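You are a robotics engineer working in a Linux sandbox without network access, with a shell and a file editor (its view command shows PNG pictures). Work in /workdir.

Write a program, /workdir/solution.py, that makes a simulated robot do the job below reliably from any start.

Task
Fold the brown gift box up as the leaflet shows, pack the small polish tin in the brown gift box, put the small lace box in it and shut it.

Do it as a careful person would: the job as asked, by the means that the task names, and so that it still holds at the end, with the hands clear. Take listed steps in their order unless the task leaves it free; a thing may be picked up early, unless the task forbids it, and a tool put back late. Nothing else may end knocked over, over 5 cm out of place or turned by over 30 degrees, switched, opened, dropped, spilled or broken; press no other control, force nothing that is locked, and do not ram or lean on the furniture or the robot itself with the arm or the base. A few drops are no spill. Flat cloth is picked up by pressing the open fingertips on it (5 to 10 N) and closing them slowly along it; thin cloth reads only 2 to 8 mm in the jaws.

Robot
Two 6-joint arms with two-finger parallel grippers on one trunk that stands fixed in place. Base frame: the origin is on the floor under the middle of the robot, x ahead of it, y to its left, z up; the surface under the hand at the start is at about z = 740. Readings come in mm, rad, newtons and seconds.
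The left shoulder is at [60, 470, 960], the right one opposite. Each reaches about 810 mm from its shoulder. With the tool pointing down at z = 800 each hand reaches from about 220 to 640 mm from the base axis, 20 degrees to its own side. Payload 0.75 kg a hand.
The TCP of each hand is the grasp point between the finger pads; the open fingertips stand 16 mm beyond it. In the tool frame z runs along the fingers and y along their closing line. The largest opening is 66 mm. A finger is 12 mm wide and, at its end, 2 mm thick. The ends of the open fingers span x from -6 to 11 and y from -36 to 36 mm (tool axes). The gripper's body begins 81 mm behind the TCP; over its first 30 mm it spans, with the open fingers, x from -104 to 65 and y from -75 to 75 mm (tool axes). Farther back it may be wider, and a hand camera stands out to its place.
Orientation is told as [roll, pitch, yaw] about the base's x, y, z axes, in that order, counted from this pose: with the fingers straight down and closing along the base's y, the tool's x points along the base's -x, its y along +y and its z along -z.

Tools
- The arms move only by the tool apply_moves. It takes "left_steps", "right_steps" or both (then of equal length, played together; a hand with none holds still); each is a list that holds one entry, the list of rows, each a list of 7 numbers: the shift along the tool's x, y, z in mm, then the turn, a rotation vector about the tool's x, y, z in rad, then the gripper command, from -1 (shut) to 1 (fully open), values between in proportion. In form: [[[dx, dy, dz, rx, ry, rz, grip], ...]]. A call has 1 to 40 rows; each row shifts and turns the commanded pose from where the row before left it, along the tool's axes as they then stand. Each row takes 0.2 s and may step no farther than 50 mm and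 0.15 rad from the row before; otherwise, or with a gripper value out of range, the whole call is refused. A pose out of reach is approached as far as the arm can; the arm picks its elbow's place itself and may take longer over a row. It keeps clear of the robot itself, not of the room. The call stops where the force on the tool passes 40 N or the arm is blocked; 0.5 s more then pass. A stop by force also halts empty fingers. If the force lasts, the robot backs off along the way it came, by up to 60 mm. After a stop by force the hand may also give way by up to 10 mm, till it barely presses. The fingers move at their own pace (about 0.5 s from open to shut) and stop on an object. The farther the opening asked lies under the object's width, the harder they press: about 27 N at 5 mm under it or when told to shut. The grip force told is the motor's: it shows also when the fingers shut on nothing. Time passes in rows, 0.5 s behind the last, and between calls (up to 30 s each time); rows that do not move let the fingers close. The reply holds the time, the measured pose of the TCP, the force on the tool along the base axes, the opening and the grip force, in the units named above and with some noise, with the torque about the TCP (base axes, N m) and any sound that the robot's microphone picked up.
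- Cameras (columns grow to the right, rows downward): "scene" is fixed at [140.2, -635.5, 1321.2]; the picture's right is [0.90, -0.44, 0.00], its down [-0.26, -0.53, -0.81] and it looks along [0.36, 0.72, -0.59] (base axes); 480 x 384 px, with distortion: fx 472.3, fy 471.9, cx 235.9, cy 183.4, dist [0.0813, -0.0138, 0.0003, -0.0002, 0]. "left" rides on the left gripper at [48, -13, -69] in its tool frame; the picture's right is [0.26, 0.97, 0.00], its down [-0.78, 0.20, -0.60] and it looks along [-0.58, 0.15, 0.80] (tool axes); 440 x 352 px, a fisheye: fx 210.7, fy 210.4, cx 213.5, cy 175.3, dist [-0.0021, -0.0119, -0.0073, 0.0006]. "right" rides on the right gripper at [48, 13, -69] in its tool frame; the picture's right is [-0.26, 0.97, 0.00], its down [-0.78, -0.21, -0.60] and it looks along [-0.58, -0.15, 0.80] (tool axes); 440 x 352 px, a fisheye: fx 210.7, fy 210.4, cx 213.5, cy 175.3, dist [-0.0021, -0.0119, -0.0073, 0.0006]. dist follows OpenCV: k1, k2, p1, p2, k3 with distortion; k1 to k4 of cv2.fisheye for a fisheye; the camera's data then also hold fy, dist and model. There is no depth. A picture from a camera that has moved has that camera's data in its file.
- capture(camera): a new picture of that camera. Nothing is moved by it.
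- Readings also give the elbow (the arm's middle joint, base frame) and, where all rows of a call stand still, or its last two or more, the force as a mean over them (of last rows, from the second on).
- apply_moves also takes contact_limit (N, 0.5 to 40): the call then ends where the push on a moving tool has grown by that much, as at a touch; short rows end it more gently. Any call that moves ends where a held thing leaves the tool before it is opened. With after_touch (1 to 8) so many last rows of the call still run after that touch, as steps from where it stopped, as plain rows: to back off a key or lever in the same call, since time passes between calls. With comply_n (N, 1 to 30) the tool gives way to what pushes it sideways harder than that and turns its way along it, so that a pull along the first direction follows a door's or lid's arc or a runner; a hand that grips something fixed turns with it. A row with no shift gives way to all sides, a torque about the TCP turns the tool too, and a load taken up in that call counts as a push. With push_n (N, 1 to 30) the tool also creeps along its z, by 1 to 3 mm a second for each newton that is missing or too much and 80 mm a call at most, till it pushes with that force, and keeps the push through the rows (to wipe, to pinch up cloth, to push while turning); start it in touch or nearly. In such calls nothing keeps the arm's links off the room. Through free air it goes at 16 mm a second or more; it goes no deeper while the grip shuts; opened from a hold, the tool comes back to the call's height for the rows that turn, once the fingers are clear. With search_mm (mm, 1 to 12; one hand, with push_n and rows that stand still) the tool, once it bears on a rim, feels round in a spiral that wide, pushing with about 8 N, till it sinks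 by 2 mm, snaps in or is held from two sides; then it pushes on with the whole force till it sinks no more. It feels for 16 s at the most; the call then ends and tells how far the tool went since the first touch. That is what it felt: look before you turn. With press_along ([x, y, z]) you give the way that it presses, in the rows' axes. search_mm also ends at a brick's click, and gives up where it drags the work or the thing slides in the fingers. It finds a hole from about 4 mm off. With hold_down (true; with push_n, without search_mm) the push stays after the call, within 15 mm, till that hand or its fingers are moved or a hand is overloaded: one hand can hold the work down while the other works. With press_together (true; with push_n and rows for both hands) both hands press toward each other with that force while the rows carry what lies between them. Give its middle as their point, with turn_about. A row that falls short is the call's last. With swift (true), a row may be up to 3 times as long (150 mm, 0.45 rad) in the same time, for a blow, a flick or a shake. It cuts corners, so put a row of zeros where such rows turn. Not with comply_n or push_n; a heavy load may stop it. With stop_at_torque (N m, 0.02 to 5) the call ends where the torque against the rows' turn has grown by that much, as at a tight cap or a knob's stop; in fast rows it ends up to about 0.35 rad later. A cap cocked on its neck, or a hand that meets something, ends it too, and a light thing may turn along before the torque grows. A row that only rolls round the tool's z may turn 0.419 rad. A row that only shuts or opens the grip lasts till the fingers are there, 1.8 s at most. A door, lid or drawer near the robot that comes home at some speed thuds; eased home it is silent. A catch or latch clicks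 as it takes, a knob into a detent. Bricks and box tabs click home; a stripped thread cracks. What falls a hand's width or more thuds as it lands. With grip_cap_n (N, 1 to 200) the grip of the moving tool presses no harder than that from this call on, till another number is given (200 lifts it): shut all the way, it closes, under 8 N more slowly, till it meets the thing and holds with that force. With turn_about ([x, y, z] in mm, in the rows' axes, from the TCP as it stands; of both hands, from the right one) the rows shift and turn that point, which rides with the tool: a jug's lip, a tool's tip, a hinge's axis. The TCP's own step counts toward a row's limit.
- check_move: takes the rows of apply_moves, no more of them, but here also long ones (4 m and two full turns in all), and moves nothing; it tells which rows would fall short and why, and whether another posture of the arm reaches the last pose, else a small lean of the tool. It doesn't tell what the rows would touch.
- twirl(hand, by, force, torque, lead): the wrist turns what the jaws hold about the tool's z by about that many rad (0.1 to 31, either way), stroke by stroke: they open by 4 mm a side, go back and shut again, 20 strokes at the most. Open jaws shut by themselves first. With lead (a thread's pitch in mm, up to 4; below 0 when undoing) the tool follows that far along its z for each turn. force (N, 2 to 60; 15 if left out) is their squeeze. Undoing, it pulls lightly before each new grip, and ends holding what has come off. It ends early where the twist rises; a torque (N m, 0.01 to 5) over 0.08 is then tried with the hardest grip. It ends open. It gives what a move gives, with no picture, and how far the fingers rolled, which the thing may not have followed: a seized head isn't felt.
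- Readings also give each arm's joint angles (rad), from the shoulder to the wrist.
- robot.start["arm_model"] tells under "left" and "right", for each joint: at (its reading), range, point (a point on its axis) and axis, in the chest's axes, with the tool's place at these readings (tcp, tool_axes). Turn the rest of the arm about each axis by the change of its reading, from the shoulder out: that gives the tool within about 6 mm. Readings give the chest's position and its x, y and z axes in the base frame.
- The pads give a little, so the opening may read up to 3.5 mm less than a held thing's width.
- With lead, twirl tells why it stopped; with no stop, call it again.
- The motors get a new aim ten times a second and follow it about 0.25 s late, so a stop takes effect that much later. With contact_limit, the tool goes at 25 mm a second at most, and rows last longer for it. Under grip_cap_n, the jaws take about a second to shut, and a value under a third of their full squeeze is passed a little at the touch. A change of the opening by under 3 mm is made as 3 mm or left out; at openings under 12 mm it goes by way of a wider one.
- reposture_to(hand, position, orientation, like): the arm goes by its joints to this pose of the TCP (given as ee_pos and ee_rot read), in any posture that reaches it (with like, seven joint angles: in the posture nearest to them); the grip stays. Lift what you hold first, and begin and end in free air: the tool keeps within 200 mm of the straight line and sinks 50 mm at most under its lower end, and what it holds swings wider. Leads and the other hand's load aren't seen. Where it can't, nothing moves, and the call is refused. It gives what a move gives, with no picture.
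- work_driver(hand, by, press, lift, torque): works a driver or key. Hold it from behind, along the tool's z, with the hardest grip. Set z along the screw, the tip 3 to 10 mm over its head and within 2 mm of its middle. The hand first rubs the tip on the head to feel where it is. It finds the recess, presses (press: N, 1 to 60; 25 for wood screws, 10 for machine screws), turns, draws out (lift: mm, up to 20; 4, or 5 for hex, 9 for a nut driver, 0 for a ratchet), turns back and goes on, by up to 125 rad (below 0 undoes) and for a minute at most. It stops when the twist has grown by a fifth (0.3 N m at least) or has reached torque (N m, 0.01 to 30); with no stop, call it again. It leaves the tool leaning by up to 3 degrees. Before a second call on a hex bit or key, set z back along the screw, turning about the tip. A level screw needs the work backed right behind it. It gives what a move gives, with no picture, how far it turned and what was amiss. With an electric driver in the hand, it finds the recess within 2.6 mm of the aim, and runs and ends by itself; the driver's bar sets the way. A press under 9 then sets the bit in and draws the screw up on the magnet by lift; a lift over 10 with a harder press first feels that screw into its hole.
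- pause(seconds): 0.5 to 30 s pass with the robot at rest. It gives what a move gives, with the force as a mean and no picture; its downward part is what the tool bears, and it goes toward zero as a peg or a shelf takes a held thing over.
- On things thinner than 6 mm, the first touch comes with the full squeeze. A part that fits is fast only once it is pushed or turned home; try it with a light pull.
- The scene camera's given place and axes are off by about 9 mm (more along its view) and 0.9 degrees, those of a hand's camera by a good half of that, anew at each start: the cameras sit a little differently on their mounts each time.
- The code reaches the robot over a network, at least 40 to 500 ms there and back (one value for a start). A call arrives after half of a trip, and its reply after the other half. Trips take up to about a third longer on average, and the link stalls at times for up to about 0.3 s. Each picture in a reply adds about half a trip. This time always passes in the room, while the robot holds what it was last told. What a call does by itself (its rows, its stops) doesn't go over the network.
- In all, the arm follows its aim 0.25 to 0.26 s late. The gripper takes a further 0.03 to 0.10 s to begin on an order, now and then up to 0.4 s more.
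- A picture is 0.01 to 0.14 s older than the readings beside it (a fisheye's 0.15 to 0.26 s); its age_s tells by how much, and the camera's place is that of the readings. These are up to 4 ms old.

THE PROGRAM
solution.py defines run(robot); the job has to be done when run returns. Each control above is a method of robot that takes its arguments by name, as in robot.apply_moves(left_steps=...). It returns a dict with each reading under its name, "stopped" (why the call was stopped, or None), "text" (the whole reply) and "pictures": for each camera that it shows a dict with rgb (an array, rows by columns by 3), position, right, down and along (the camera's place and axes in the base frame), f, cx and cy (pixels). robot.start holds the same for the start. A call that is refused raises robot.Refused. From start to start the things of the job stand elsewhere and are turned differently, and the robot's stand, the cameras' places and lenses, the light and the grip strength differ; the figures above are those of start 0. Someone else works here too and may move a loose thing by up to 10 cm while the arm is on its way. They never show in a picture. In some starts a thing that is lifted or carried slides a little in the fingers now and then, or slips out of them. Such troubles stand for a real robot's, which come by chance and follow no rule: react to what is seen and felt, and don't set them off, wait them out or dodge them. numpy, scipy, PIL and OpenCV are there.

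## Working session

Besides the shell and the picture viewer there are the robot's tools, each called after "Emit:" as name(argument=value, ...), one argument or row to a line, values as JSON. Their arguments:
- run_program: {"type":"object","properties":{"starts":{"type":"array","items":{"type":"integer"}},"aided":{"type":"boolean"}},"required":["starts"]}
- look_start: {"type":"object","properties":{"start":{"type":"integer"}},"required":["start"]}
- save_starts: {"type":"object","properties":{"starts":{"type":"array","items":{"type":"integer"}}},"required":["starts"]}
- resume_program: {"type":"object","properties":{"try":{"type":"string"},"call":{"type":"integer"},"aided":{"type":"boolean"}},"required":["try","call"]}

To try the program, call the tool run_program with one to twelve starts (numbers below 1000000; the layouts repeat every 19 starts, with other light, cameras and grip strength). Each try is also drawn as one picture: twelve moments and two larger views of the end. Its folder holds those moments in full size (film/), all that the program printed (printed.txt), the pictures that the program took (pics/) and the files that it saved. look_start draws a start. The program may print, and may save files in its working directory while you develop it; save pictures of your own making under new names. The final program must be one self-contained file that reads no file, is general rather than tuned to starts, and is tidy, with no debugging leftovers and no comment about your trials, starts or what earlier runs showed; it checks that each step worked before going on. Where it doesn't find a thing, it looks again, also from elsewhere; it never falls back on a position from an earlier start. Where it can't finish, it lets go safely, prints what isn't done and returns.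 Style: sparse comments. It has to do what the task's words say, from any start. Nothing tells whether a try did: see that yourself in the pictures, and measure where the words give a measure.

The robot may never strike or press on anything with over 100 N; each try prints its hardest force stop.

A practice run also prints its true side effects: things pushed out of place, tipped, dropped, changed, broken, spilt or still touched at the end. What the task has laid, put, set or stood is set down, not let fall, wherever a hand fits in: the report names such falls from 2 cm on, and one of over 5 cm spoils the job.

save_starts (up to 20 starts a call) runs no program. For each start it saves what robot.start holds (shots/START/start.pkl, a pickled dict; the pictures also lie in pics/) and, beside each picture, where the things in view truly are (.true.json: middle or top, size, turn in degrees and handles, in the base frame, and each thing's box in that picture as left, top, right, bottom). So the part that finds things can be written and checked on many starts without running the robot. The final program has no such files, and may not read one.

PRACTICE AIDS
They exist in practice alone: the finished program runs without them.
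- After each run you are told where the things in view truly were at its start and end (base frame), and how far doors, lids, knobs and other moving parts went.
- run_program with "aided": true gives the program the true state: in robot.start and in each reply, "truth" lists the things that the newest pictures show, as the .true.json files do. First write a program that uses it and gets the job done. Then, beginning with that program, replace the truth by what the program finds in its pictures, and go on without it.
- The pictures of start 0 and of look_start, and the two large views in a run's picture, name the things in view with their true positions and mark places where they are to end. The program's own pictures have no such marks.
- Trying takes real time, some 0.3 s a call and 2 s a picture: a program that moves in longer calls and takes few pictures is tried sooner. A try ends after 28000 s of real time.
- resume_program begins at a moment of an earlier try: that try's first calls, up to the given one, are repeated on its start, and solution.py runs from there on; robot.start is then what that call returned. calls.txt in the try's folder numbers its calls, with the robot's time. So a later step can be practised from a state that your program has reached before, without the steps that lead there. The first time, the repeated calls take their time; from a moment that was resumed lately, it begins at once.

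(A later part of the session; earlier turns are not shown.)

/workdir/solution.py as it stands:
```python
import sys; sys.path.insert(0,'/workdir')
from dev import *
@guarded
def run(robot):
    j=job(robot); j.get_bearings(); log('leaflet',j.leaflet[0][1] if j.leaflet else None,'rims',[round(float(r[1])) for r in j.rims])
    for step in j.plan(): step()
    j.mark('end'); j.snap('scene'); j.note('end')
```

```bash
cd /workdir && cat vt.py util.py dev.py mk.py
```

```text
"""vision test helpers on recorded shots"""
import os; os.environ['DRY']='1'
import dev; from dev import *
from util import load,save,sheet,shots,truth
dev.LOG=sys.stdout
def offline(run,start,mark):
    st,n=pickle.loads(pickle.load(open(rundir(run,start)+'/marks.pkl','rb'))[mark]); j=Dev.__new__(Dev); j.__dict__.update(st)
    return j,shots(run,start)
def vw(j,s): return Top.view(j,s['cam'],s['pic'])
def draw(v,box,k=2,col=(0,255,0),im=None):
    im=cv2.resize(np.asarray(v.picture['rgb']),None,fx=k,fy=k,interpolation=cv2.INTER_CUBIC) if im is None else im
    for u in (v.project(outline(box,v)[0] if isinstance(box,Box) else box)+.5+.5j)*k-.5-.5j: cv2.circle(im,(int(round(u.real)),int(round(u.imag))),1 if k>1 else 0,col,-1)
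    return im
def label(im,t): im=im.copy(); cv2.putText(im,str(t),(3,18),0,.6,(0,255,0),2); return im
import numpy as np, cv2, pickle, json
from PIL import Image
def load(s): return pickle.load(open(f'/workdir/shots/{s}/start.pkl','rb'))
def truth(s):
    out={}
    for c in ('scene','left','right'):
        for t in json.load(open(f'/workdir/shots/{s}/pics/000_{c}.true.json'))['things']:
            out.setdefault(t['name'],t)
    return out
def save(name,img,k=1):
    if k!=1: img=cv2.resize(img,None,fx=k,fy=k,interpolation=cv2.INTER_CUBIC)
    Image.fromarray(img).save(f'/workdir/v/{name}.png')
def sheet(name,ims,cols=3,k=1):
    h=max(i.shape[0] for i in ims); w=max(i.shape[1] for i in ims)
    rows=(len(ims)+cols-1)//cols
    S=np.zeros((rows*h,cols*w,3),np.uint8)
    for n,i in enumerate(ims):
        S[n//cols*h:n//cols*h+i.shape[0],n%cols*w:n%cols*w+i.shape[1]]=i
    save(name,S,k)
def shots(run,start=None):
    import glob
    d=sorted(glob.glob(f'/workdir/runs/{run:03d}_start{"*" if start is None else start}'))[0]
    out=[]
    with open(d+'/shots.pkl','rb') as f:
        while True:
            try: x=pickle.load(f)
            except EOFError: return out
            out+=x if isinstance(x,list) else [x]
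"""harness: logging against truth, checkpoints"""
import sys,glob,pickle,os,time,traceback
from scipy.optimize import least_squares
SRC=''.join(open(f).read() for f in sorted(glob.glob('/workdir/src/*.py')))
open('/tmp/all.py','w').write(SRC); exec(compile(SRC,'/tmp/all.py','exec'))
np.set_printoptions(precision=1,suppress=True,linewidth=200)
DRY=bool(os.environ.get('DRY'))
def from_truth(t,box):
    t={x['name'][15:] or 'base':x for x in t if x['name'].startswith('brown gift box') and 'inside' not in x['name']}
    box=box.but({k:x['now'] for k,x in t.items() if 'now' in x})
    if 'base' in t: box=box.but({'x':t['base']['centre'][0],'y':t['base']['centre'][1],'yaw':t['base']['yaw']%360})
    keys=['x','y','yaw','z','rock','roll']+[k for k in CREASES if k not in t]; v0=np.array([box[k] for k in keys],float)
    def res(v):
        F=box.but(dict(zip(keys,v))).frames(); r=[(v-v0)[3:]*.003]
        for k,x in t.items():
            if k=='base': r.append(F[k][1]-x['centre'])
            else:
                R,o=F[PANELS[k][0]]; a=R@PANELS[k][2][:,0]; d=x['pivot']-(R@PANELS[k][1]+o); r.append(d if 'ear' in k else d-a*(a@d))
        return np.concatenate(r)
    s=least_squares(res,v0,loss='soft_l1',max_nfev=15); x=s.x.copy(); x[3:]=(x[3:]+150)%360-150; return box.but(dict(zip(keys,x)))
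def short(k): return ''.join(w[0] for w in k.split()) if ' ' in k else k
def show(box,old=None): return ' '.join(f'{short(k)}={v:.0f}' for k,v in box.v.items() if abs(v-(old[k] if old else 0))>(2 if old else 1.4))
def diff(a,b,t=3.5): return 'd(%.0f %.0f %.1f) '%(a['x']-b['x'],a['y']-b['y'],(a['yaw']-b['yaw']+180)%360-180)+' '.join(f'{short(k)}:{a[k]:.0f}/{b[k]:.0f}' for k in list(a.v)[3:] if abs(a[k]-b[k])>t)
class Spy:
    def __init__(s,robot,n): s.r=robot; s.n=n; s.start=robot.start; s.last=robot.start; s.Refused=getattr(robot,'Refused',Exception); s.sounds=[]; s.truth=[]
    def __getattr__(s,k):
        def f(**kw):
            r=getattr(s.r,k)(**kw); s.n+=1; s.last=r
            s.truth=(s.truth if k=='capture' else [])+list(r.get('truth') or [])
            s.sounds+=[l[:250 if 'reach' in l else 60] for l in r['text'].split('\n') if any(w in l for w in('sound','click','thud','heard','out of reach'))]
            return r
        return f
Top=[c for c in list(globals().values()) if isinstance(c,type) and issubclass(c,Mover)][-1]
class Dev(Top):
    shown=None; verbose=False
    def note(s,*a,box=None):
        o=[]; ref=box or s.box
        for h,arm in s.arm.items():
            e=arm.tip()[0]-arm.goal()[0]
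            if norm(e)>3.5 and ref and not box: o.append(h[0].upper()+'e'+str((ref.axes().T@e).round().astype(int)))
        t=s.robot.truth
        now=from_truth(t,ref) if ref and any('gift' in x['name'] for x in t) else None
        txt=''
        if now is not None: txt=show(now,s.shown); s.shown=now
        if box: txt=f'#{len(SHOTS)-1} '+(diff(box,now)+' | '+txt if now else show(box))
        if a[0] in('spot','locate'):
            for x in t[::-1]:
                if a[1] in x['name'] and 'goal' not in x['name']: txt=f"#{len(SHOTS)-1} true {np.array(x['centre'])} yaw {x.get('yaw')}"; break
        print(s.robot.n,*a,*o,'|',txt,*s.robot.sounds,file=LOG,flush=True); s.robot.sounds=[]
    def send(s,rows,**k):
        r=Top.send(s,rows,**k)
        if s.verbose and not DRY:
            f=[x.name for x in traceback.extract_stack()[-4:-1]]
            s.note(' ',[x for x in f if x not in('move',)][-1],*[h[0].upper()+str((s.box.axes().T@(s.arm[h].tip()[0]-s.box.at([0,0,0]))).round().astype(int))+'w%.0f'%s.arm[h].opening for h in rows])
        if DRY:
            for h in rows:
                c=clearance(s.balls_of(h),s.fixtures()[:4],s.balls_of(OTHER[h]))
                if c<0: print(s.robot.n,'TIGHT',h,round(float(c)),round(float(clearance(s.balls_of(h),s.fixtures()[:4]))))
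        return r
    def snap(s,c):
        if DRY: return
        r=s.robot.capture(camera=c); SHOTS.append(dict(cam=c,pic=r['pictures'][c],q={h:a.q.copy() for h,a in s.arm.items()},w={h:a.opening for h,a in s.arm.items()},truth=r.get('truth'),prior=s.box and s.box.v,n=s.robot.n,errors=dict(s.errors)))
        with open('shots.pkl','ab') as f: pickle.dump(SHOTS[-1],f)
        return r
    def view(s,c,picture=None):
        if picture is None: picture=s.robot.start['pictures'][c] if DRY else s.snap(c)['pictures'][c]
        return Top.view(s,c,picture)
    def mark(s,name):
        d={k:v for k,v in s.__dict__.items() if k!='robot'}
        MARKS[name]=pickle.dumps((d,s.robot.n)); pickle.dump(MARKS,open('marks.pkl','wb')); print(f'== {name} call {s.robot.n} t={s.robot.last.get("time_s",0):.0f} cpu={time.process_time():.0f}',file=LOG,flush=True)
class DryDev(Dev):
    def get_bearings(s):
        from util import truth
        T=truth(s.robot.r.n); b=T['brown gift box']; s.box=Box(*b['centre'][:2],b['yaw']%360); s.margin=13
        for k,n in(('tin','small polish tin'),('lace box','small lace box')): s.things[k]=np.r_[T[n]['centre'][:2],TABLE],turn(2,rad(T[n].get('yaw') or 0))
        turned=s.box['y']<-150; near,S=np.array([730,-6,740.]),turn(2,rad(-97))
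        s.rims=[(np.array([-1.,0,0]),-(308 if s.robot.r.n%19 in(1,11) else 258)),(np.array([0,-1.,0]),272)]
        if turned: near,S,s.rims=np.array([550,-515,740.]),turn(2,rad(-142)),[(unit([-1,1,0]),-428/2**.5)]
        s.leaflet=[block((-212,-98,0),(212,98,12),S,near),block((-212,0,0),(212,98,180),S,near),block((-212,0,0),(212,40,300),S@turn(0,-rad(27)),near-98*S[:,1])]
        for h in HANDS: s.anchor(h)
        s.home(*HANDS)
    def look(s,*a,**k): pass
    glance=locate=look
    def spot(s,h,name,near,reach): s.things[name]=near,s.things[name][1] if reach>50 else s.box.axes()
SHOTS=[];MARKS={};LOG=None
def rundir(n,start=None): return sorted(glob.glob(f'/workdir/runs/{n:03d}_start{"*" if start is None else start}'))[0]
def log(*a): print(*a,file=LOG,flush=True)
def job(robot,run=None,mark=None,start=None):
    global LOG; LOG=sys.stdout if DRY else open('log.txt','w'); C=DryDev if DRY else Dev
    if run is None:
        j=C(Spy(robot,0))
        if not DRY: pickle.dump(robot.start,open('start.pkl','wb'))
    else:
        d,n=pickle.loads(pickle.load(open(rundir(run,start)+'/marks.pkl','rb'))[mark]); j=C.__new__(C); j.__dict__.update(d); j.robot=Spy(robot,n)
    if DRY: robot.job=j
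    return j
def guarded(f):
    def run(robot):
        try: f(robot)
        except Exception: traceback.print_exc(limit=-4,file=LOG); LOG.flush()
    return run
"""python3 mk.py [run start 'mark' [nsteps]] -> writes the dev solution.py"""
import sys,pickle,glob
H="import sys; sys.path.insert(0,'/workdir')\nfrom dev import *\n@guarded\ndef run(robot):\n"
E="    j.mark('end'); j.snap('scene'); j.note('end')\n"
if len(sys.argv)<2:
    open('solution.py','w').write(H+"    j=job(robot); j.get_bearings(); log('leaflet',j.leaflet[0][1] if j.leaflet else None,'rims',[round(float(r[1])) for r in j.rims])\n    for step in j.plan(): step()\n"+E)
else:
    run,start,key=int(sys.argv[1]),int(sys.argv[2]),sys.argv[3]; import os; os.environ['DRY']='1'; from dev import *
    M=pickle.load(open(rundir(run,start)+'/marks.pkl','rb')); name=[k for k in M if key in k][0]
    ORDER=['raising the lid','left side','right side','right front ear','left back ear','left front ear','right back ear','front wall','rolling','right lid wing','lid flap','left lid wing','back wall','tin','lace box','shutting']
    k=[i for i,o in enumerate(ORDER) if name.endswith(o) or name.startswith(o)][0]; n=int(sys.argv[4]) if len(sys.argv)>4 else 99
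    open('solution.py','w').write(H+f"    j=job(robot,{run},{name!r},{start})\n    for step in list(j.plan())[{k}:{k+n}]: step()\n"+E)
    print(name,'try',os.path.basename(rundir(run,start)),'call',pickle.loads(M[name])[1])
```

```bash
cd /workdir && cat src/a_geom.py src/b_arm.py src/c_move.py
```

```text
"""Folds the gift box, packs the tin and the lace box, and shuts it. Lengths in mm, forces in N."""
import contextlib
import itertools

import cv2
import numpy as np
from scipy.spatial.transform import Rotation

rad, deg, norm = np.radians, np.degrees, np.linalg.norm
HANDS = ('left', 'right')
OTHER = {'left': 'right', 'right': 'left'}
UP = np.array([0., 0, 1])
DOWN = np.diag([-1., 1, -1])
TABLE = 740.


class Trouble(Exception):
    """A step can't be done as things stand."""


class Blocked(Trouble):
    """No pose or way was found; nothing has moved."""


def turn(axis, angle):
    angle = np.asarray(angle, float)
    i, j = (axis + 1) % 3, (axis + 2) % 3
    R = np.zeros(angle.shape + (3, 3))
    R[..., axis, axis] = 1
    R[..., i, i] = R[..., j, j] = np.cos(angle)
    R[..., j, i] = np.sin(angle)
    R[..., i, j] = -np.sin(angle)
    return R


def from_vec(v):
    return cv2.Rodrigues(np.array(v, float))[0]


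def to_vec(R):
    return Rotation.from_matrix(R).as_rotvec()


def unit(v):
    return np.asarray(v, float) / norm(v)


def wrap(a):
    return (a + np.pi) % (2 * np.pi) - np.pi


def grid(*axes):
    return np.array(list(itertools.product(*axes)), float)


def aim(azimuth, tilt, lean=0., spin=0.):
    """Tool axes for fingers tilted toward an azimuth and leaning across it, in degrees."""
    return turn(2, rad(azimuth)) @ turn(1, -rad(tilt)) @ turn(0, rad(lean)) @ DOWN @ turn(2, rad(spin))


def block(low, high, R=np.eye(3), origin=(0, 0, 0)):
    low, high = np.array(low, float), np.array(high, float)
    return R, R @ (low + high) / 2 + origin, (high - low) / 2


def distance_to(blocks, points):
    d = np.full(points.shape[:-1], 999.)
    for R, middle, half in blocks:
        e = np.abs((points - middle) @ R) - half
        d = np.minimum(d, norm(np.maximum(e, 0), axis=-1) + np.minimum(e.max(-1), 0))
    return d


# The blank as it lies flat: front wall toward -y, lid toward +y.
CARD = 2.8
LID_CREASE = 114.4


def mirrored(half):
    return half + [(-x, y) for x, y in half[::-1]]


def make_panels():
    """name: (parent, a point of the crease, outward azimuth, outline)"""
    panels = {
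        'base': (None, (0, 0), 90, mirrored([(86.6, -66.6), (86.6, 66.6)])),
        'front wall': ('base', (0, -66.6), -90, mirrored([(86.6, -66.6), (86.6, -114.7)])),
        'wall top': ('front wall', (0, -114.7), -90, mirrored([(83, -114.7), (83, -121.3)])),
        'inner wall': ('wall top', (0, -121.3), -90, mirrored([(82.5, -121.3), (80, -167)])),
        'back wall': ('base', (0, 66.6), 90, mirrored([(86.6, 66.6), (86.6, LID_CREASE)])),
        'lid': ('back wall', (0, LID_CREASE), 90, mirrored([(82.1, LID_CREASE), (82.1, 237.3)])),
        'lid flap': ('lid', (0, 237.3), 90, mirrored([(77, 237.3), (66, 277)]))}
    for name, s in (('right', 1), ('left', -1)):
        def flip(points):
            return [(s * x, y) for x, y in points]
        side = name + ' side'
        panels[side] = ('base', (s * 86.6, 0), 90 - 90 * s, flip([(86.6, -63), (134.3, -63), (134.3, 63), (86.6, 63)]))
        panels[name + ' front ear'] = (side, (s * 111, -63), -90, flip(
            [(89.5, -63), (89.5, -123), (123, -123), (132.5, -105), (132.5, -63)]))
        panels[name + ' back ear'] = (side, (s * 111, 63), 90, flip(
            [(89.5, 63), (89.5, 118), (122, 118), (132.5, 99.5), (132.5, 63)]))
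        panels[name + ' lid wing'] = ('lid', (s * 82.1, 189), 90 - 90 * s, flip(
            [(82.1, 119), (88, 121), (100, 129), (111, 142), (121.5, 164), (121.5, 215), (82.1, 229.5)]))
    return {k: (parent, np.array([*at, 0.]), turn(2, rad(out - 90)), np.c_[np.array(line, float), np.zeros(len(line))])
            for k, (parent, at, out, line) in panels.items()}


PANELS = make_panels()
CREASES = [k for k in PANELS if k != 'base']


def length_of(name):
    _, at, axes, line = PANELS[name]
    return ((line - at) @ axes[:, 1]).max()


class Box:
    """Place on the table, rock about the lid's crease, and the creases' angles in degrees."""

    def __init__(self, x, y, yaw):
        self.v = dict(x=x, y=y, yaw=yaw, z=0., rock=0., roll=0., **{k: 0. for k in CREASES})

    def __getitem__(self, key):
        return self.v[key]

    def but(self, changes):
        box = Box(0, 0, 0)
        box.v = {**self.v, **changes}
        return box

    def axes(self):
        return turn(2, rad(self['yaw']))

    def at(self, point):
        """A point given in the frame of the blank lying flat, z from the table."""
        return np.asarray(point, float) @ self.axes().T + [self['x'], self['y'], TABLE]

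    def frames(self):
        R = self.axes() @ turn(0, -rad(self['rock'])) @ turn(1, rad(self['roll']))
        frames = {'base': (R, self.at([0, LID_CREASE, CARD / 2 + self['z']]) - R[:, 1] * LID_CREASE)}
        for name in CREASES:
            parent, at, axes, _ = PANELS[name]
            Rp, tp = frames[parent]
            R = Rp @ axes @ turn(0, rad(self[name])) @ axes.T
            frames[name] = R, tp + Rp @ at - R @ at
        return frames

    def on(self, name, point):
        R, t = self.frames()[name]
        return np.asarray(point, float) @ R.T + t

    def blocks(self, without=()):
        return [block(PANELS[k][3].min(0) - UP * CARD / 2, PANELS[k][3].max(0) + UP * CARD / 2, R, t)
                for k, (R, t) in self.frames().items() if k not in without]


TIP = np.array([3., 0, 16])
WIDE = 66.
UPPER, FORE, HAND = np.array([60., 0, 300]), 300., 200.
FLANGE = turn(1, -np.pi / 2) @ DOWN
STIFFNESS = np.array([130, 275, 230, 30, 37, 15.])
PLATFORM = block((-300, -700, 600), (183, 700, 843))

# Balls that cover a hand: x, y, z, radius, share of the half opening in y, and slack where it has to come close.
BALLS = np.array(
    [(x, s * y, z, r, s, slack) for s in (1, -1) for x, y, z, r, slack in (
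        (3, 2, 10, 4, 22), (-2, 5, -1, 6, 12), (8, 5, -1, 6, 12), (-6, 8.5, -15, 8, 6), (10, 8.5, -15, 8, 6),
        (-10, 14, -35, 11, 0), (13, 14, -35, 11, 0), (-17, 17, -56, 12, 0), (19, 17, -56, 12, 0))]
    + [(0, y, -84, 20, 0, 0) for y in (-57, -28, 0, 28, 57)]
    + [(48, 13, -76, 16, 0, 0), (48, -13, -76, 16, 0, 0), (28, 0, -100, 20, 0, 0), (-78, 0, -100, 31, 0, 0),
       (-45, 0, -108, 22, 0, 0), (0, 0, -122, 38, 0, 0), (0, 0, -165, 32, 0, 0), (0, 0, -200, 36, 0, 0)], float)
FOREARM = np.array([.2, .4, .6])
RADII = np.r_[BALLS[:, 3], 32 + 0 * FOREARM]
SLACK = np.r_[BALLS[:, 5], 0 * FOREARM]


class Arm:
    """One arm's kinematics, and commands that make up for its soft, sticking joints."""

    def __init__(self, start, hand):
        self.hand = hand
        model = start['arm_model'][hand]
        self.shoulder = np.array(model['point'][1]) + [0, 0, round(start['chest position'][2], -1)]
        self.limits = np.delete(np.array(model['range']), 2, 0)
        self.offset = np.zeros(6)
        self.lag = np.array([[-2.5, 5.5, 0, -3, -3, -2], [2.5, 47.5, 11, 2, 5, 2]]) / 1000
        self.sense = np.zeros(6, int)
        self.read(start)
        self.width = WIDE
        self.settle()

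    def read(self, reply):
        R = Rotation.from_euler('xyz', reply[self.hand + '_ee_rot']).as_matrix() @ DOWN
        self.q = self.solve(reply[self.hand + '_ee_pos'] + R @ TIP, R)[0]
        self.opening = reply[self.hand + '_opening']

    def settle(self):
        """The command is the measured pose again, as after a stop."""
        self.wanted, self.sent, self.force = self.q.copy(), self.pose(self.q), np.zeros(3)

    def links(self, q):
        waist = turn(2, -q[0])
        elbow = self.shoulder + waist @ turn(1, q[1]) @ UPPER
        fore = waist @ turn(1, q[1] + q[2] - np.pi / 2)
        wrist = elbow + FORE * fore[:, 0]
        rolled = fore @ turn(0, -q[3])
        R = rolled @ turn(1, q[4]) @ turn(0, -q[5]) @ FLANGE
        axes = np.array([-UP, waist[:, 1], waist[:, 1], -fore[:, 0], rolled[:, 1], -R[:, 2]])
        return wrist + R @ (TIP + HAND * UP), R, axes, np.array([self.shoulder] * 2 + [elbow] + [wrist] * 3)

    def pose(self, q):
        return self.links(q)[:2]

    def tip(self):
        return self.pose(self.q + self.offset)

    def goal(self):
        return self.pose(self.wanted + self.offset)

    def solve(self, p, R):
        """Joint angles for the middle of the fingertips, the reach to spare, the elbow and the wrist."""
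        wrist = p - R @ (TIP + HAND * UP)
        d = wrist - self.shoulder
        r, z, upper = np.hypot(d[..., 0], d[..., 1]), d[..., 2], norm(UPPER)
        span = np.hypot(r, z)
        a = np.arctan2(r, z) - np.arccos(np.clip((upper ** 2 + span ** 2 - FORE ** 2) / (2 * upper * span), -1, 1))
        b = np.arctan2(r - upper * np.sin(a), z - upper * np.cos(a))
        heading = np.arctan2(d[..., 1], d[..., 0])
        M = np.swapaxes(turn(2, heading) @ turn(1, b - np.pi / 2), -1, -2) @ R @ FLANGE.T
        lift = a - np.arctan2(UPPER[0], UPPER[2])
        q = np.stack([-heading, lift, b - lift, -np.arctan2(M[..., 1, 0], -M[..., 2, 0]),
                      np.arccos(np.clip(M[..., 0, 0], -1, 1)), -np.arctan2(M[..., 0, 1], M[..., 0, 2])], -1)
        room = np.minimum(q - self.offset - self.limits[:, 0], self.limits[:, 1] - q + self.offset).min(-1)
        spare = np.minimum(np.minimum(600 - span, (room - .03) * 300), (q[..., 4] - .3) * 300)
        elbow = self.shoulder + upper * np.stack([np.sin(a) * np.cos(heading), np.sin(a) * np.sin(heading), np.cos(a)], -1)
        return q, spare, elbow, wrist

    def balls(self, p, R, width):
        local = BALLS[:, :3] - TIP + np.asarray(width, float)[..., None, None] / 2 * BALLS[:, 4:5] * [0, 1, 0]
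        _, _, elbow, wrist = self.solve(p, R)
        fore = wrist[..., None, :] + (elbow - wrist)[..., None, :] * FOREARM[:, None]
        return np.concatenate([p[..., None, :] + local @ np.swapaxes(R, -1, -2), fore], -2)

    def trailing(self, q):
        p, R, axes, at = self.links(q)
        masses = ((.8, (at[1] + at[2]) / 2), (.9, (at[2] + at[3]) / 2), (.9, p - 146 * R[:, 2]))
        load = sum(m * axes[1] @ np.cross(c - at[1], -9.81e-3 * UP) for m, c in masses)
        lag = self.lag[self.sense, np.arange(6)]
        lag[1] += (load - 8.7) * (.0015, .0043)[self.sense[1]]
        return lag

    def row(self, q, width, force):
        p, _, axes, at = self.links(q + self.offset)
        give = np.cross(axes, p - at) / 1000 / STIFFNESS[:, None]
        step = q - self.wanted + .3 * give @ (force - self.force)
        self.sense = np.where(abs(step) > 2e-4, step < 0, self.sense).astype(int)
        self.wanted, self.width, self.force = q, width, force
        command = np.clip(q - self.trailing(q) + give @ force, self.limits[:, 0] + .004, self.limits[:, 1] - .004)
        (p0, R0), (p1, R1) = self.sent, self.pose(command)
        shift, spin = R0.T @ (p1 - R1 @ TIP - p0) + TIP, to_vec(R0.T @ R1)
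        share = min(1, 48 / (norm(shift) + 1e-9), .145 / (norm(spin) + 1e-9))
        R1 = R0 @ from_vec(spin * share)
        self.sent = p0 + R0 @ (shift * share - TIP) + R1 @ TIP, R1
        return [*map(float, shift * share), *map(float, spin * share), float(np.clip(2 * width / WIDE - 1, -1, 1))]

    def learn(self):
        error = self.wanted - self.q
        short = (error < 0) == self.sense
        self.lag[self.sense, np.arange(6)] -= np.clip(error, -.02, .02) * np.where(short, .8, .7)
        return np.where(short | (abs(error) < .0015), self.wanted, self.q)


SIZES = {'tin': np.array([26, 26, 9.5]), 'lace box': np.array([37.5, 21, 9])}


def to(p=None, R=None, width=None, force=None):
    """A waypoint of the fingertips' middle; what is left out stays as it is."""
    return p, R, width, force


def hover(p, R):
    return p + 50 * UP - 50 * R[..., 2]


def clearance(centres, blocks, balls=None, slack=SLACK):
    low = [middle[2] + abs(R[2]) @ half < TABLE + 9 for R, middle, half in blocks]
    d = np.minimum(distance_to(itertools.compress(blocks, low), centres), centres[..., 2] - TABLE) + slack
    d = np.minimum(d, distance_to([b for b, flat in zip(blocks, low) if not flat], centres))
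    if balls is not None:
        points = balls.reshape(-1, 3).astype(np.float32)
        radii = np.resize(RADII, len(points)).astype(np.float32)
        flat = centres.reshape(-1, 3).astype(np.float32)
        near = [np.sqrt(np.maximum((c * c).sum(1)[:, None] - 2 * c @ points.T + (points * points).sum(1), 0)) - radii
                for c in np.array_split(flat, 1 + len(flat) // 4000)]
        d = np.minimum(d, np.concatenate([n.min(1) for n in near]).reshape(d.shape) - 4)
    return (d - RADII).min(-1)


class Mover:
    def __init__(self, robot):
        self.robot = robot
        self.arm = {h: Arm(robot.start, h) for h in HANDS}
        self.leaflet, self.things, self.rims, self.margin, self.place = [], {}, [], 55, None

    def fixtures(self, without=None):
        return [PLATFORM, *self.leaflet] + [(S, place + SIZES[k] * UP, SIZES[k]) for k, (place, S) in self.things.items() if k != without]

    def heard(self, reply):
        for arm in self.arm.values():
            arm.read(reply)
        return reply

    def send(self, ways, **options):
        """Plays each hand's list of joint angles, opening and push."""
        for first in range(0, max(map(len, ways.values())), 40):
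            steps = {h + '_steps': [[self.arm[h].row(*d) for d in way[first:first + 40]]] for h, way in ways.items()}
            reply = self.heard(self.robot.apply_moves(**steps, **options))
            if reply['stopped'] or 'out of reach' in reply['text']:
                for h in HANDS if reply['stopped'] else ways:
                    self.arm[h].settle()
                raise Trouble(reply['stopped'] or 'the arm fell short')
        return reply

    def grip(self, hand, width, rows=3, **options):
        return self.move({hand: to(width=width)}, 40, rest=rows - 1, **options)

    def move(self, paths, step=20., rest=0, exact=False, **options):
        """Straight lines through each hand's waypoints; step is the length of a row."""
        paths = {h: w if isinstance(w, list) else [w] for h, w in paths.items()}
        now = {h: (*self.arm[h].goal(), self.arm[h].width, self.arm[h].force) for h in paths}
        dense = {h: [] for h in paths}
        for i in range(max(map(len, paths.values()))):
            then = {h: [a if b is None else np.array(b, float) for a, b in zip(now[h], w[min(i, len(w) - 1)])]
                    for h, w in paths.items()}
            n = int(np.ceil(max(max(norm(then[h][0] - now[h][0]) / step, norm(then[h][3] - now[h][3]) / 4, 1e-3,
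                                    norm(to_vec(now[h][1].T @ then[h][1])) / min(.1, step / 100),
                                    abs(then[h][2] - now[h][2]) / (2 * step)) for h in paths)))
            for h in paths:
                (p0, R0, w0, f0), (p1, R1, w1, f1) = now[h], then[h]
                spin = to_vec(R0.T @ R1)
                for t in np.arange(1, n + 1) / n:
                    q, spare = self.arm[h].solve(p0 + (p1 - p0) * t, R0 @ from_vec(spin * t))[:2]
                    if spare < -8:
                        raise Trouble(f'out of the {h} arm\'s reach')
                    dense[h].append((q - self.arm[h].offset, w0 + (w1 - w0) * t, f0 + (f1 - f0) * t))
            now = then
        reply = self.send({h: way + way[-1:] * rest for h, way in dense.items()}, **options)
        if exact:
            self.trim(paths)
        return reply

    def trim(self, hands):
        """In free air: takes out what the tips are off."""
        for _ in range(2):
            rows = {}
            for h in hands:
                arm = self.arm[h]
                if norm(arm.tip()[0] - arm.goal()[0]) > 1.2:
                    q, arm.wanted = arm.wanted, arm.learn()
                    rows[h] = [(q, arm.width, arm.force)]
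            if rows:
                self.send(rows)

    def pause(self, seconds):
        self.heard(self.robot.pause(seconds=seconds))

    def balls_of(self, hand):
        arm = self.arm[hand]
        return arm.balls(*arm.goal(), arm.width)

    def choose(self, hand, ways, Rs, width, liking, blocks, balls=None, without=None):
        """Of the ways (each with its tool axes), the one with most reach and room to spare."""
        arm = self.arm[hand]
        Rs = Rs[:, None] if Rs.ndim == 3 else Rs
        width = np.broadcast_to(width, ways.shape[:2])
        spare = arm.solve(ways, Rs)[1].min(1)
        cost = liking + 3 * np.exp(-np.maximum(spare, 0) / 12)
        order = [i for i in np.argsort(cost) if spare[i] > 0 and cost[i] < np.inf]
        best, least = None, np.inf
        for first in range(0, len(order), 100):
            some = np.array(order[first:first + 100])
            if cost[some[0]] >= least:
                break
            room = clearance(arm.balls(ways[some], Rs[some], width[some]), blocks + self.fixtures(without), balls).min(1)
            total = np.where(room > 0, cost[some] + 4 * np.exp(-np.maximum(room, 0) / 7), np.inf)
            if total.min() < least:
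                best, least = some[total.argmin()], total.min()
        if best is None:
            raise Blocked(f'no clear pose for the {hand} hand')
        return best, least

    def travel(self, hand, p, R, width, blocks, rest=0):
        """By the joints from one pose in free air to another, over the top if need be."""
        arm = self.arm[hand]
        ends = [arm.goal(), (p, R)]
        other, best = self.balls_of(OTHER[hand]), None
        for lift, back in ((0, 0), (40, 0), (80, 20), (40, 80), (140, 50), (100, 150), (200, 150), (40, 220)):
            between = [(a + lift * UP + back * unit((arm.shoulder - a) * [1, 1, 0]), A) for a, A in ends]
            solved = [arm.solve(*pose) for pose in [ends[0], *between, ends[1]]]
            if min(s[1] for s in solved[1:]) < -8:
                continue
            way = [solved[0][0]]
            for (a, *_), (b, *_) in zip(solved, solved[1:]):
                n = int(np.ceil(max(abs(b - a)[:3].max() / .06, abs(b - a)[3:].sum() / .13)))
                way += [a + (b - a) * (i + 1) / n for i in range(n)]
            poses = [np.array(x) for x in zip(*map(arm.pose, way))]
            room = clearance(arm.balls(*poses, max(width, arm.width)), blocks + self.fixtures(), other, 0)
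            want = np.minimum(self.margin, np.minimum(room[0] + 4 * np.arange(len(way)), room[-1] + 4 * np.arange(len(way))[::-1]))
            risk = (want - room).max()
            if room.min() > min(-6, room[0] - 2) and (best is None or risk < best[0] - 3):
                best = risk, way
                if risk < 1:
                    break
        if best is None:
            raise Blocked(f'no clear way for the {hand} hand')
        self.send({hand: [(q - arm.offset, width, np.zeros(3)) for q in best[1][1:] + best[1][-1:] * max(rest, len(best[1]) < 2)]})

    def rise(self, *hands):
        paths = {}
        for hand in hands:
            p, R = self.arm[hand].goal()
            paths[hand] = [to(force=np.zeros(3)), to(p + 50 * UP), to(hover(p, R))]
        self.move(paths, 12)

    def retreat(self, first, wedged=None):
        """After a move that went wrong: lets go and draws the hands out, upward unless wedged under a panel."""
        for hand in (first, OTHER[first]):
            arm = self.arm[hand]
            for _ in range(3):
                with contextlib.suppress(Trouble):
                    if arm.opening > 1.5:
                        self.grip(hand, min(WIDE, arm.opening + 12), 4, grip_cap_n=200)
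                    p, R = arm.goal()
                    back = -50 * R[:, 2] * (hand == wedged)
                    way = p + np.array([back, back + max(0, TABLE + 130 - p[2]) * UP])
                    if arm.solve(way, R)[1].min() > -5:
                        self.move({hand: [to(w, force=np.zeros(3)) for w in way]}, 8)
                    else:
                        self.send({hand: [(arm.wanted - [0, .02 * k, 0, 0, 0, 0], arm.width, np.zeros(3)) for k in range(12)]})
                    break
        for hand in HANDS:
            self.anchor(hand)

    def anchor(self, hand):
        """Ties the command to a known pose again; the hand is in free air."""
        arm = self.arm[hand]
        arm.wanted = arm.q.copy()
        p, R = arm.sent = arm.pose(arm.q - arm.trailing(arm.q))
        angles = Rotation.from_matrix(R @ DOWN).as_euler('xyz')
        with contextlib.suppress(self.robot.Refused):
            self.heard(self.robot.reposture_to(hand=hand, position=list(map(float, p - R @ TIP)), orientation=list(map(float, angles))))
```

```bash
cd /workdir && sed -n 1,250p src/e_fold.py
```

```text
PRESS = 12.
STANCES = grid(range(-180, 180, 20), (5, 15, 25, 35, 45), range(-180, 180, 45))
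LID_SPOTS = [(x, y) for x in (0, 30, -30, 50, -50) for y in (150, 180, 130)]
SHUT_HEIGHT = 50.
ROLLED = {'front wall': 90, 'wall top': 90, 'inner wall': 90}


def family(name):
    """A panel with all that hang on it."""
    return [name] + [k for child in CREASES if PANELS[child][0] == name for k in family(child)]


def standoff(Rs, outward, normal, up):
    """How far a pad's tip stays from a face that the finger's last millimetres touch; outward is from its mate."""
    corners = np.array([(x, y, -u) for u in (0, up) for x in (-5 - .35 * u, 5 + .3 * u) for y in (.09 * u, 2 + .43 * u)])
    n = np.einsum('...ji,...j->...i', Rs, normal)
    n[..., 1] *= np.sign(np.einsum('...j,...j', Rs[..., 1], outward))
    return CARD / 2 - (n @ corners.T).min(-1)


class Folder(Seer):
    def crease_frame(self, name):
        """Axes along the crease, outward and up, and its middle on the table."""
        _, at, axes, _ = PANELS[name]
        return self.box.axes() @ axes, self.box.at(at)

    def plan_press(self, hand, spots, blocks, balls, height=CARD):
        """Where and how the shut fingers can press the card at one of the spots, given on the flat blank."""
        spots = self.box.at([(x, y, height) for x, y in spots])
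        spots = spots[inside(self.rims, spots) > 8]
        Rs = aim(STANCES[:, 0], STANCES[:, 1], 0, STANCES[:, 2])
        liking = np.tile(STANCES[:, 1] / 60, len(spots)) + np.repeat(np.arange(len(spots)) * .05, len(Rs))
        low = 5 * abs(Rs[:, 2, 0]) + 2 * abs(Rs[:, 2, 1])
        p = (spots[:, None] + low[:, None] * UP).reshape(-1, 3)
        Rs = np.tile(Rs, (len(spots), 1, 1))
        i, cost = self.choose(hand, np.stack([p, p + 50 * UP, hover(p, Rs)], 1), Rs, 0., liking, blocks, balls)
        return p[i], Rs[i], cost

    def press(self, hand, p, R, force=PRESS, slow=14, exact=False):
        self.travel(hand, hover(p, R), R, 0., self.box.blocks())
        self.move({hand: [to(p + 50 * UP), to(p + slow * UP)]}, 15, exact=exact)
        self.move({hand: [to(p), to(force=-force * UP)]}, 5, rest=1)

    def scoops(self, name, tilts, places):
        """Tool axes with one pad facing the crease, and that finger's tip from the tips' middle at full width."""
        axes, _ = self.crease_frame(name)
        c = grid((0,), tilts, range(-48, 49, 8), (-90, 90), places)
        Rs = axes @ aim(c[:, 0] - 90, c[:, 1], c[:, 2], c[:, 3])
        finger = Rs[:, :, 1] * np.sign(Rs[:, :, 1] @ axes[:, 1])[:, None]
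        return c, Rs, finger

    @staticmethod
    def under(length, angle, tilt):
        """Where the tip is, outward and up from the crease, with the panel on it at this angle."""
        t, ramp = rad(angle), rad(85 - tilt)
        slope = np.maximum(t, ramp)
        depth = np.interp(angle, (40, 100), (20, 11))
        out = length * np.cos(t) - depth * np.cos(slope) + CARD / 2 * np.sin(t)
        return out, np.maximum(2, length * np.sin(t) - depth * np.sin(slope) + CARD / 2 * (1 - np.cos(t)))

    def flat_under(self, name):
        """The box as it stands while the panel's parent is pressed to the table."""
        if PANELS[name][0] == 'lid':
            return self.box.but({'rock': max(self.box['lid'] - 6, 0), 'lid': max(self.box['lid'] - 6, 0)})
        return self.box.but({'rock': 0})

    def plan_crease(self, hand, name, top, dwell):
        """The folding hand's tool axes and path, and the holding hand's poses."""
        parent, at, local, _ = PANELS[name]
        rocking = parent == 'base' and self.box[name] < 18 and self.box['rock'] < 3
        raised, flat = self.flat_under('lid flap') if rocking else self.box, self.flat_under(name)
        length = 101 if name == 'front wall' else length_of(name)
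        axes, origin = self.crease_frame(name)
        places = (0, -30, 30, -50 * np.sign(local[1, 0])) if 'side' in name else (0, -15, 10) if 'wing' in name else (0, -25, 25)
        c, Rs, finger = self.scoops(name, (30, 36, 42, 48), places)
        drop = 5 * abs(Rs[:, 2, 0])

        def middle(out, up, width=WIDE):
            return origin + np.stack([c[:, 4], out + 0 * drop, up + drop], -1) @ axes.T - finger * width / 2

        edge = raised.on(name, at + np.c_[c[:, 4], c[:, 4] * 0 + length, c[:, 4] * 0] @ local.T)
        edge = (edge - origin) @ axes
        gap = -finger[:, 2] * WIDE
        entry = np.maximum(edge[:, 2] - np.minimum(gap * .6, 20), 2)
        inward = (edge[:, 2] - entry - 3) * np.tan(rad(c[:, 1] + 5))
        outside = middle(edge[:, 1] + 14, entry)
        way = np.stack([hover(outside, Rs), outside + 50 * UP, outside, middle(edge[:, 1] - inward, entry)], 1)
        angles = np.linspace(25, top, int(top / 10))
        widths = np.interp(angles, (70, 130), (WIDE, 24))
        arc = np.stack([middle(*self.under(length, t, c[:, 1]), w) for t, w in zip(angles, widths)], 1)
        liking = ((c[:, 1] - 44) / 9) ** 2 + abs(c[:, 2]) / 60 + np.maximum(0, 22 - edge[:, 2]) / 6 + 9 * (gap < 19)
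        blocks = flat.blocks(family(name)) + raised.blocks(family(name) + ['base', parent])
        i, cost = self.choose(hand, np.concatenate([way, arc[:, ::-3]], 1), Rs, np.r_[[WIDE] * 4, widths[::-3]], liking, blocks)

        swept = self.arm[hand].balls(arc[i, ::-2], Rs[i], widths[::-2])
        blocks = flat.blocks([parent]) + [b for t in (60, 100, 140, top) if t <= top
                                          for b in flat.but({name: t}).blocks(set(PANELS) - set(family(name)))]
        spots = LID_SPOTS if parent == 'lid' else [(at + local @ (a, -d, 0))[:2] for d in (47, 67, 87, 107) for a in (0, 30, -30, 52, -52)]
        *hold, more = self.plan_press(OTHER[hand], spots, blocks, swept)
        rocker = None
        if rocking:
            spots = [(x, y) for y in (165, 145, 190) for x in (0, 35, -35, 65, -65)]
            rocker = self.plan_press(OTHER[hand], spots, raised.blocks(['lid']), self.arm[hand].balls(way[i], Rs[i], WIDE))[:2]
        return dict(name=name, top=top, dwell=dwell, R=Rs[i], way=way[i], arc=list(zip(arc[i], widths, angles)),
                    hold=hold, rocker=rocker, wedged=hand, cost=cost + more)

    def crease(self, hand, plan):
        """Gets a finger under the panel and folds it over while the other hand holds its parent down."""
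        other, name, rocker, lid = OTHER[hand], plan['name'], plan['rocker'], self.box['lid']
        if rocker:
            # Pressing the raised lid flat tips the base up, which lets the finger in.
            self.press(other, *rocker, 4, 40)
            self.box = self.flat_under('lid flap')
            self.glance(hand, {'rock': (0, 24), 'lid': (0, 24)})
            if self.box['rock'] < 4:
                raise Trouble('the base does not tip up')
            plan = self.plan_crease(hand, name, plan['top'], plan['dwell'])
        way = plan['way']
        self.travel(hand, way[0], plan['R'], WIDE, self.box.blocks())
        self.move({hand: [to(way[1]), to(way[2])]}, 12, exact=True)
        self.move({hand: to(way[3])}, 6)
        if rocker:
            self.rise(other)
            self.box = self.box.but({'rock': 0, 'lid': lid})
        self.press(other, *plan['hold'], slow=35)
        self.note('held')  # dev
        axes, _ = self.crease_frame(name)
        ahead = [(p, w, rad(t)) for p, w, t in plan['arc'] if t > self.box[name] - 10]
        for k in range(0, len(ahead), 3):
            self.move({hand: [to(p, None, w, np.interp(t, (2, 2.6), (2, 5)) * axes @ [0, -np.sin(t), np.cos(t)])
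                              for p, w, t in ahead[k:k + 3]]}, 7)
        self.note('top')  # dev
        if plan['dwell']:
            self.pause(plan['dwell'])
        stays = max(.55 * plan['top'] - 4, self.box[name])
        back = [to(p, None, w, np.zeros(3)) for p, w, t in plan['arc'] if t > stays - 30][::-1]
        self.move({hand: back + [to(back[-1][0] + 6 * axes[:, 1])]}, 9)
        self.rise(hand)
        self.rise(other)

    def plan_lift(self, hand):
        """One pad bears on the far edge of the lid's flap and carries it up by friction."""
        axes, origin = self.crease_frame('lid')
        c, Rs, finger = self.scoops('lid', (12, 18), (0, 25, -25, 45, -45))
        drop = 5 * abs(Rs[:, 2, 0])
        reach = length_of('lid') + length_of('lid flap')

        def middle(radius, t):
            at = np.stack([c[:, 4], radius * np.cos(t) + 0 * drop, radius * np.sin(t) + drop], -1)
            return origin + at @ axes.T - finger * WIDE / 2

        angles = rad(np.r_[self.box['lid'] * (self.box['lid'] > 3) + np.array([0, 5]), 20, 30, 40, 48, 55])
        outside = middle(reach + 9, angles[0])
        ways = np.stack([hover(outside, Rs), outside + 15 * UP, outside] + [middle(reach - .5, t) for t in angles]
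                        + [middle(reach + 30, angles[-1])], 1)
        liking = abs(c[:, 1] - 12) / 60 + abs(c[:, 2]) / 15 + abs(c[:, 4]) / 100
        i, cost = self.choose(hand, ways, Rs, WIDE, liking, [])
        blocks = self.box.but({'lid': 60}).blocks(['back wall', 'base'])
        swept = self.arm[hand].balls(ways[i, 2:], Rs[i], WIDE)
        *hold, more = self.plan_press(OTHER[hand], [(x, 88) for x in (0, 30, -30, 60, -60)], blocks, swept)
        pushes = [-5 * axes @ [0, np.cos(t), np.sin(t)] for t in angles]
        return dict(R=Rs[i], way=ways[i], pushes=pushes, hold=hold, cost=cost + more)

    def lift_lid(self, hand, plan):
        """Bends the lid's crease till it keeps an angle: that makes the lid a handle and a lever."""
        way, pushes = plan['way'], plan['pushes']
        self.press(OTHER[hand], *plan['hold'], 10)
        self.travel(hand, way[0], plan['R'], WIDE, self.box.blocks())
        self.move({hand: to(way[1])}, exact=True)
        self.move({hand: to(way[2])}, 5)
        self.move({hand: to(way[3], force=pushes[0] - UP)}, 3, rest=1)
        self.move({hand: [to(p, force=push) for p, push in zip(way[4:], pushes[1:])]}, 7)
        self.note('top')  # dev
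        self.move({hand: [to(force=np.zeros(3)), to(way[-1])]}, 10)
        self.rise(OTHER[hand])

    def handles(self):
        """Where the blank can be gripped: panel, tool axes, liking, the way in and the lift."""
        found = []
        if self.box['lid flap'] < 40:
            c, Rs, _ = self.scoops('lid flap', (36, 44, 52), (0, 25, -25, 45, -45))
            out = self.box.axes()[:, 1]
            p = self.box.on('lid flap', np.c_[c[:, 4], c[:, 4] * 0 + 260, c[:, 4] * 0])
            liking = 1 + abs(c[:, 1] - 46) / 15 + abs(c[:, 2]) / 40 + abs(c[:, 4]) / 100
            found.append(('lid', Rs, liking, [p + 70 * UP + 14 * out, p + 25 * UP + 14 * out, p], 25 * UP - 12 * out))
        for name in ('left side', 'right side', 'front wall'):
            if self.box[name] > 65 and (name != 'front wall' or self.box['inner wall'] > 80):
                axes, origin = self.crease_frame(name)
                c, Rs, _ = self.scoops(name, (0, 10, -10), (0, 22, -22))
                off = -3.3 if name == 'front wall' else 28 / np.tan(rad(self.box[name]))
                p = origin + np.c_[c[:, 4], c[:, 4] * 0 + off, c[:, 4] * 0 + 28] @ axes.T
                liking = abs(c[:, 1]) / 10 + abs(c[:, 2]) / 40 + abs(c[:, 4]) / 60
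                found.append((name, Rs, liking, [p + 70 * UP, p + 32 * UP, p], 3 * UP))
        return found

    def plan_shift(self, hand, route):
        """A grip and a way that slide the box through these places."""
        start, plans = self.box.at([0, 0, 0]), []
        for name, Rs, liking, way, lift in self.handles():
            stages = [(self.box, p) for p in way] + [(box, way[-1] + lift) for box in route] + [(route[-1], p) for p in way[::-1]]
            spins = [box.axes() @ self.box.axes().T for box, _ in stages]
            ways = np.stack([(p - start) @ S.T + box.at([0, 0, 0]) for (box, p), S in zip(stages, spins)], 1)
            Rs = np.stack([S @ Rs for S in spins], 1)
            own = self.box.blocks(family(name) + ['base'] if name == 'lid' else [name, 'wall top', 'inner wall'])
            liking = liking + np.where(clearance(self.arm[hand].balls(way[-1], Rs[:, 0], 36.), own) > 0, 0, np.inf)
            with contextlib.suppress(Blocked):
                i, cost = self.choose(hand, ways, Rs, 36., liking, [])
                widths = [40] * 3 + [0] * (len(route) + 1) + [36] * 2
                plans.append(dict(way=[to(*w) for w in zip(ways[i], Rs[i], widths)], bends={'lid flap': 10} if name == 'lid' else {}, cost=cost))
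        if not plans:
            raise Blocked('nowhere to grip the box')
        return min(plans, key=lambda plan: plan['cost'])

    def shift(self, hand, plan):
        """Takes a raised panel by its faces and slides the box to a new place."""
        way = plan['way']
        self.travel(hand, *way[0][:3], self.box.blocks())
        self.move({hand: way[1:3]}, 10)
        self.move({hand: [to(width=0), way[3]]}, 5, rest=3)
        self.move({hand: way[4:-2] + [to(width=36)]}, 6, rest=1)
        self.move({hand: way[-2:]}, 8)

    def plan_ear(self, hand, name):
        """The jaws take the ear by its faces and twist it about its crease."""
        side, at = PANELS[name][:2]
        sx, sy = np.sign(at[:2])
        c = grid((0, -10, 10, -18, 18), (0, 180))
        grips = aim(90 * sy, -c[:, 0], 0, c[:, 1])
        angles = np.linspace(self.box[name], 155, 14)
        axes = self.box.axes() @ turn(1, rad(2 * sx)) @ turn(2, rad(angles) * sx * sy)
        way = self.box.at([sx * 86.6, sy * 63, 0]) + axes @ [0, sy * 35, 31]
        way, Rs = np.tile(np.r_[way[:1] + [90 * UP, 35 * UP], way], (len(c), 1, 1)), axes[np.r_[0, 0, :14]] @ grips[:, None]
        widths = np.r_[30, 30, 30, 0 * angles[1:]]
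        smooth = abs(np.diff(self.arm[hand].solve(way, Rs)[0], axis=1)).max((1, 2)) < 1
        i, cost = self.choose(hand, way, Rs, widths, abs(c[:, 0]) / 20 + np.where(smooth, 0, np.inf), self.box.blocks(family(side)))
        swept = self.arm[hand].balls(way[i, ::2], Rs[i, ::2], widths[::2])
        spots = [(sx * x, -sy * y) for y in (45, 20, 92) for x in (30, 0, -35)]
        blocks = self.box.blocks(['base', 'back wall', 'front wall']) + self.box.but({name: 100}).blocks(set(PANELS) - {name})
        *hold, more = self.plan_press(OTHER[hand], spots, blocks, swept)
        return dict(way=[to(*w) for w in zip(way[i], Rs[i], widths)], angles=angles, hold=hold, cost=cost + more)

    def fold_ear(self, hand, plan):
        way = plan['way']
        self.press(OTHER[hand], *plan['hold'], force=8)
        self.travel(hand, *way[0][:3], self.box.blocks())
        self.move({hand: way[1:3]}, 10)
        self.grip(hand, 0)
        self.move({hand: way[3:]}, 10)
```

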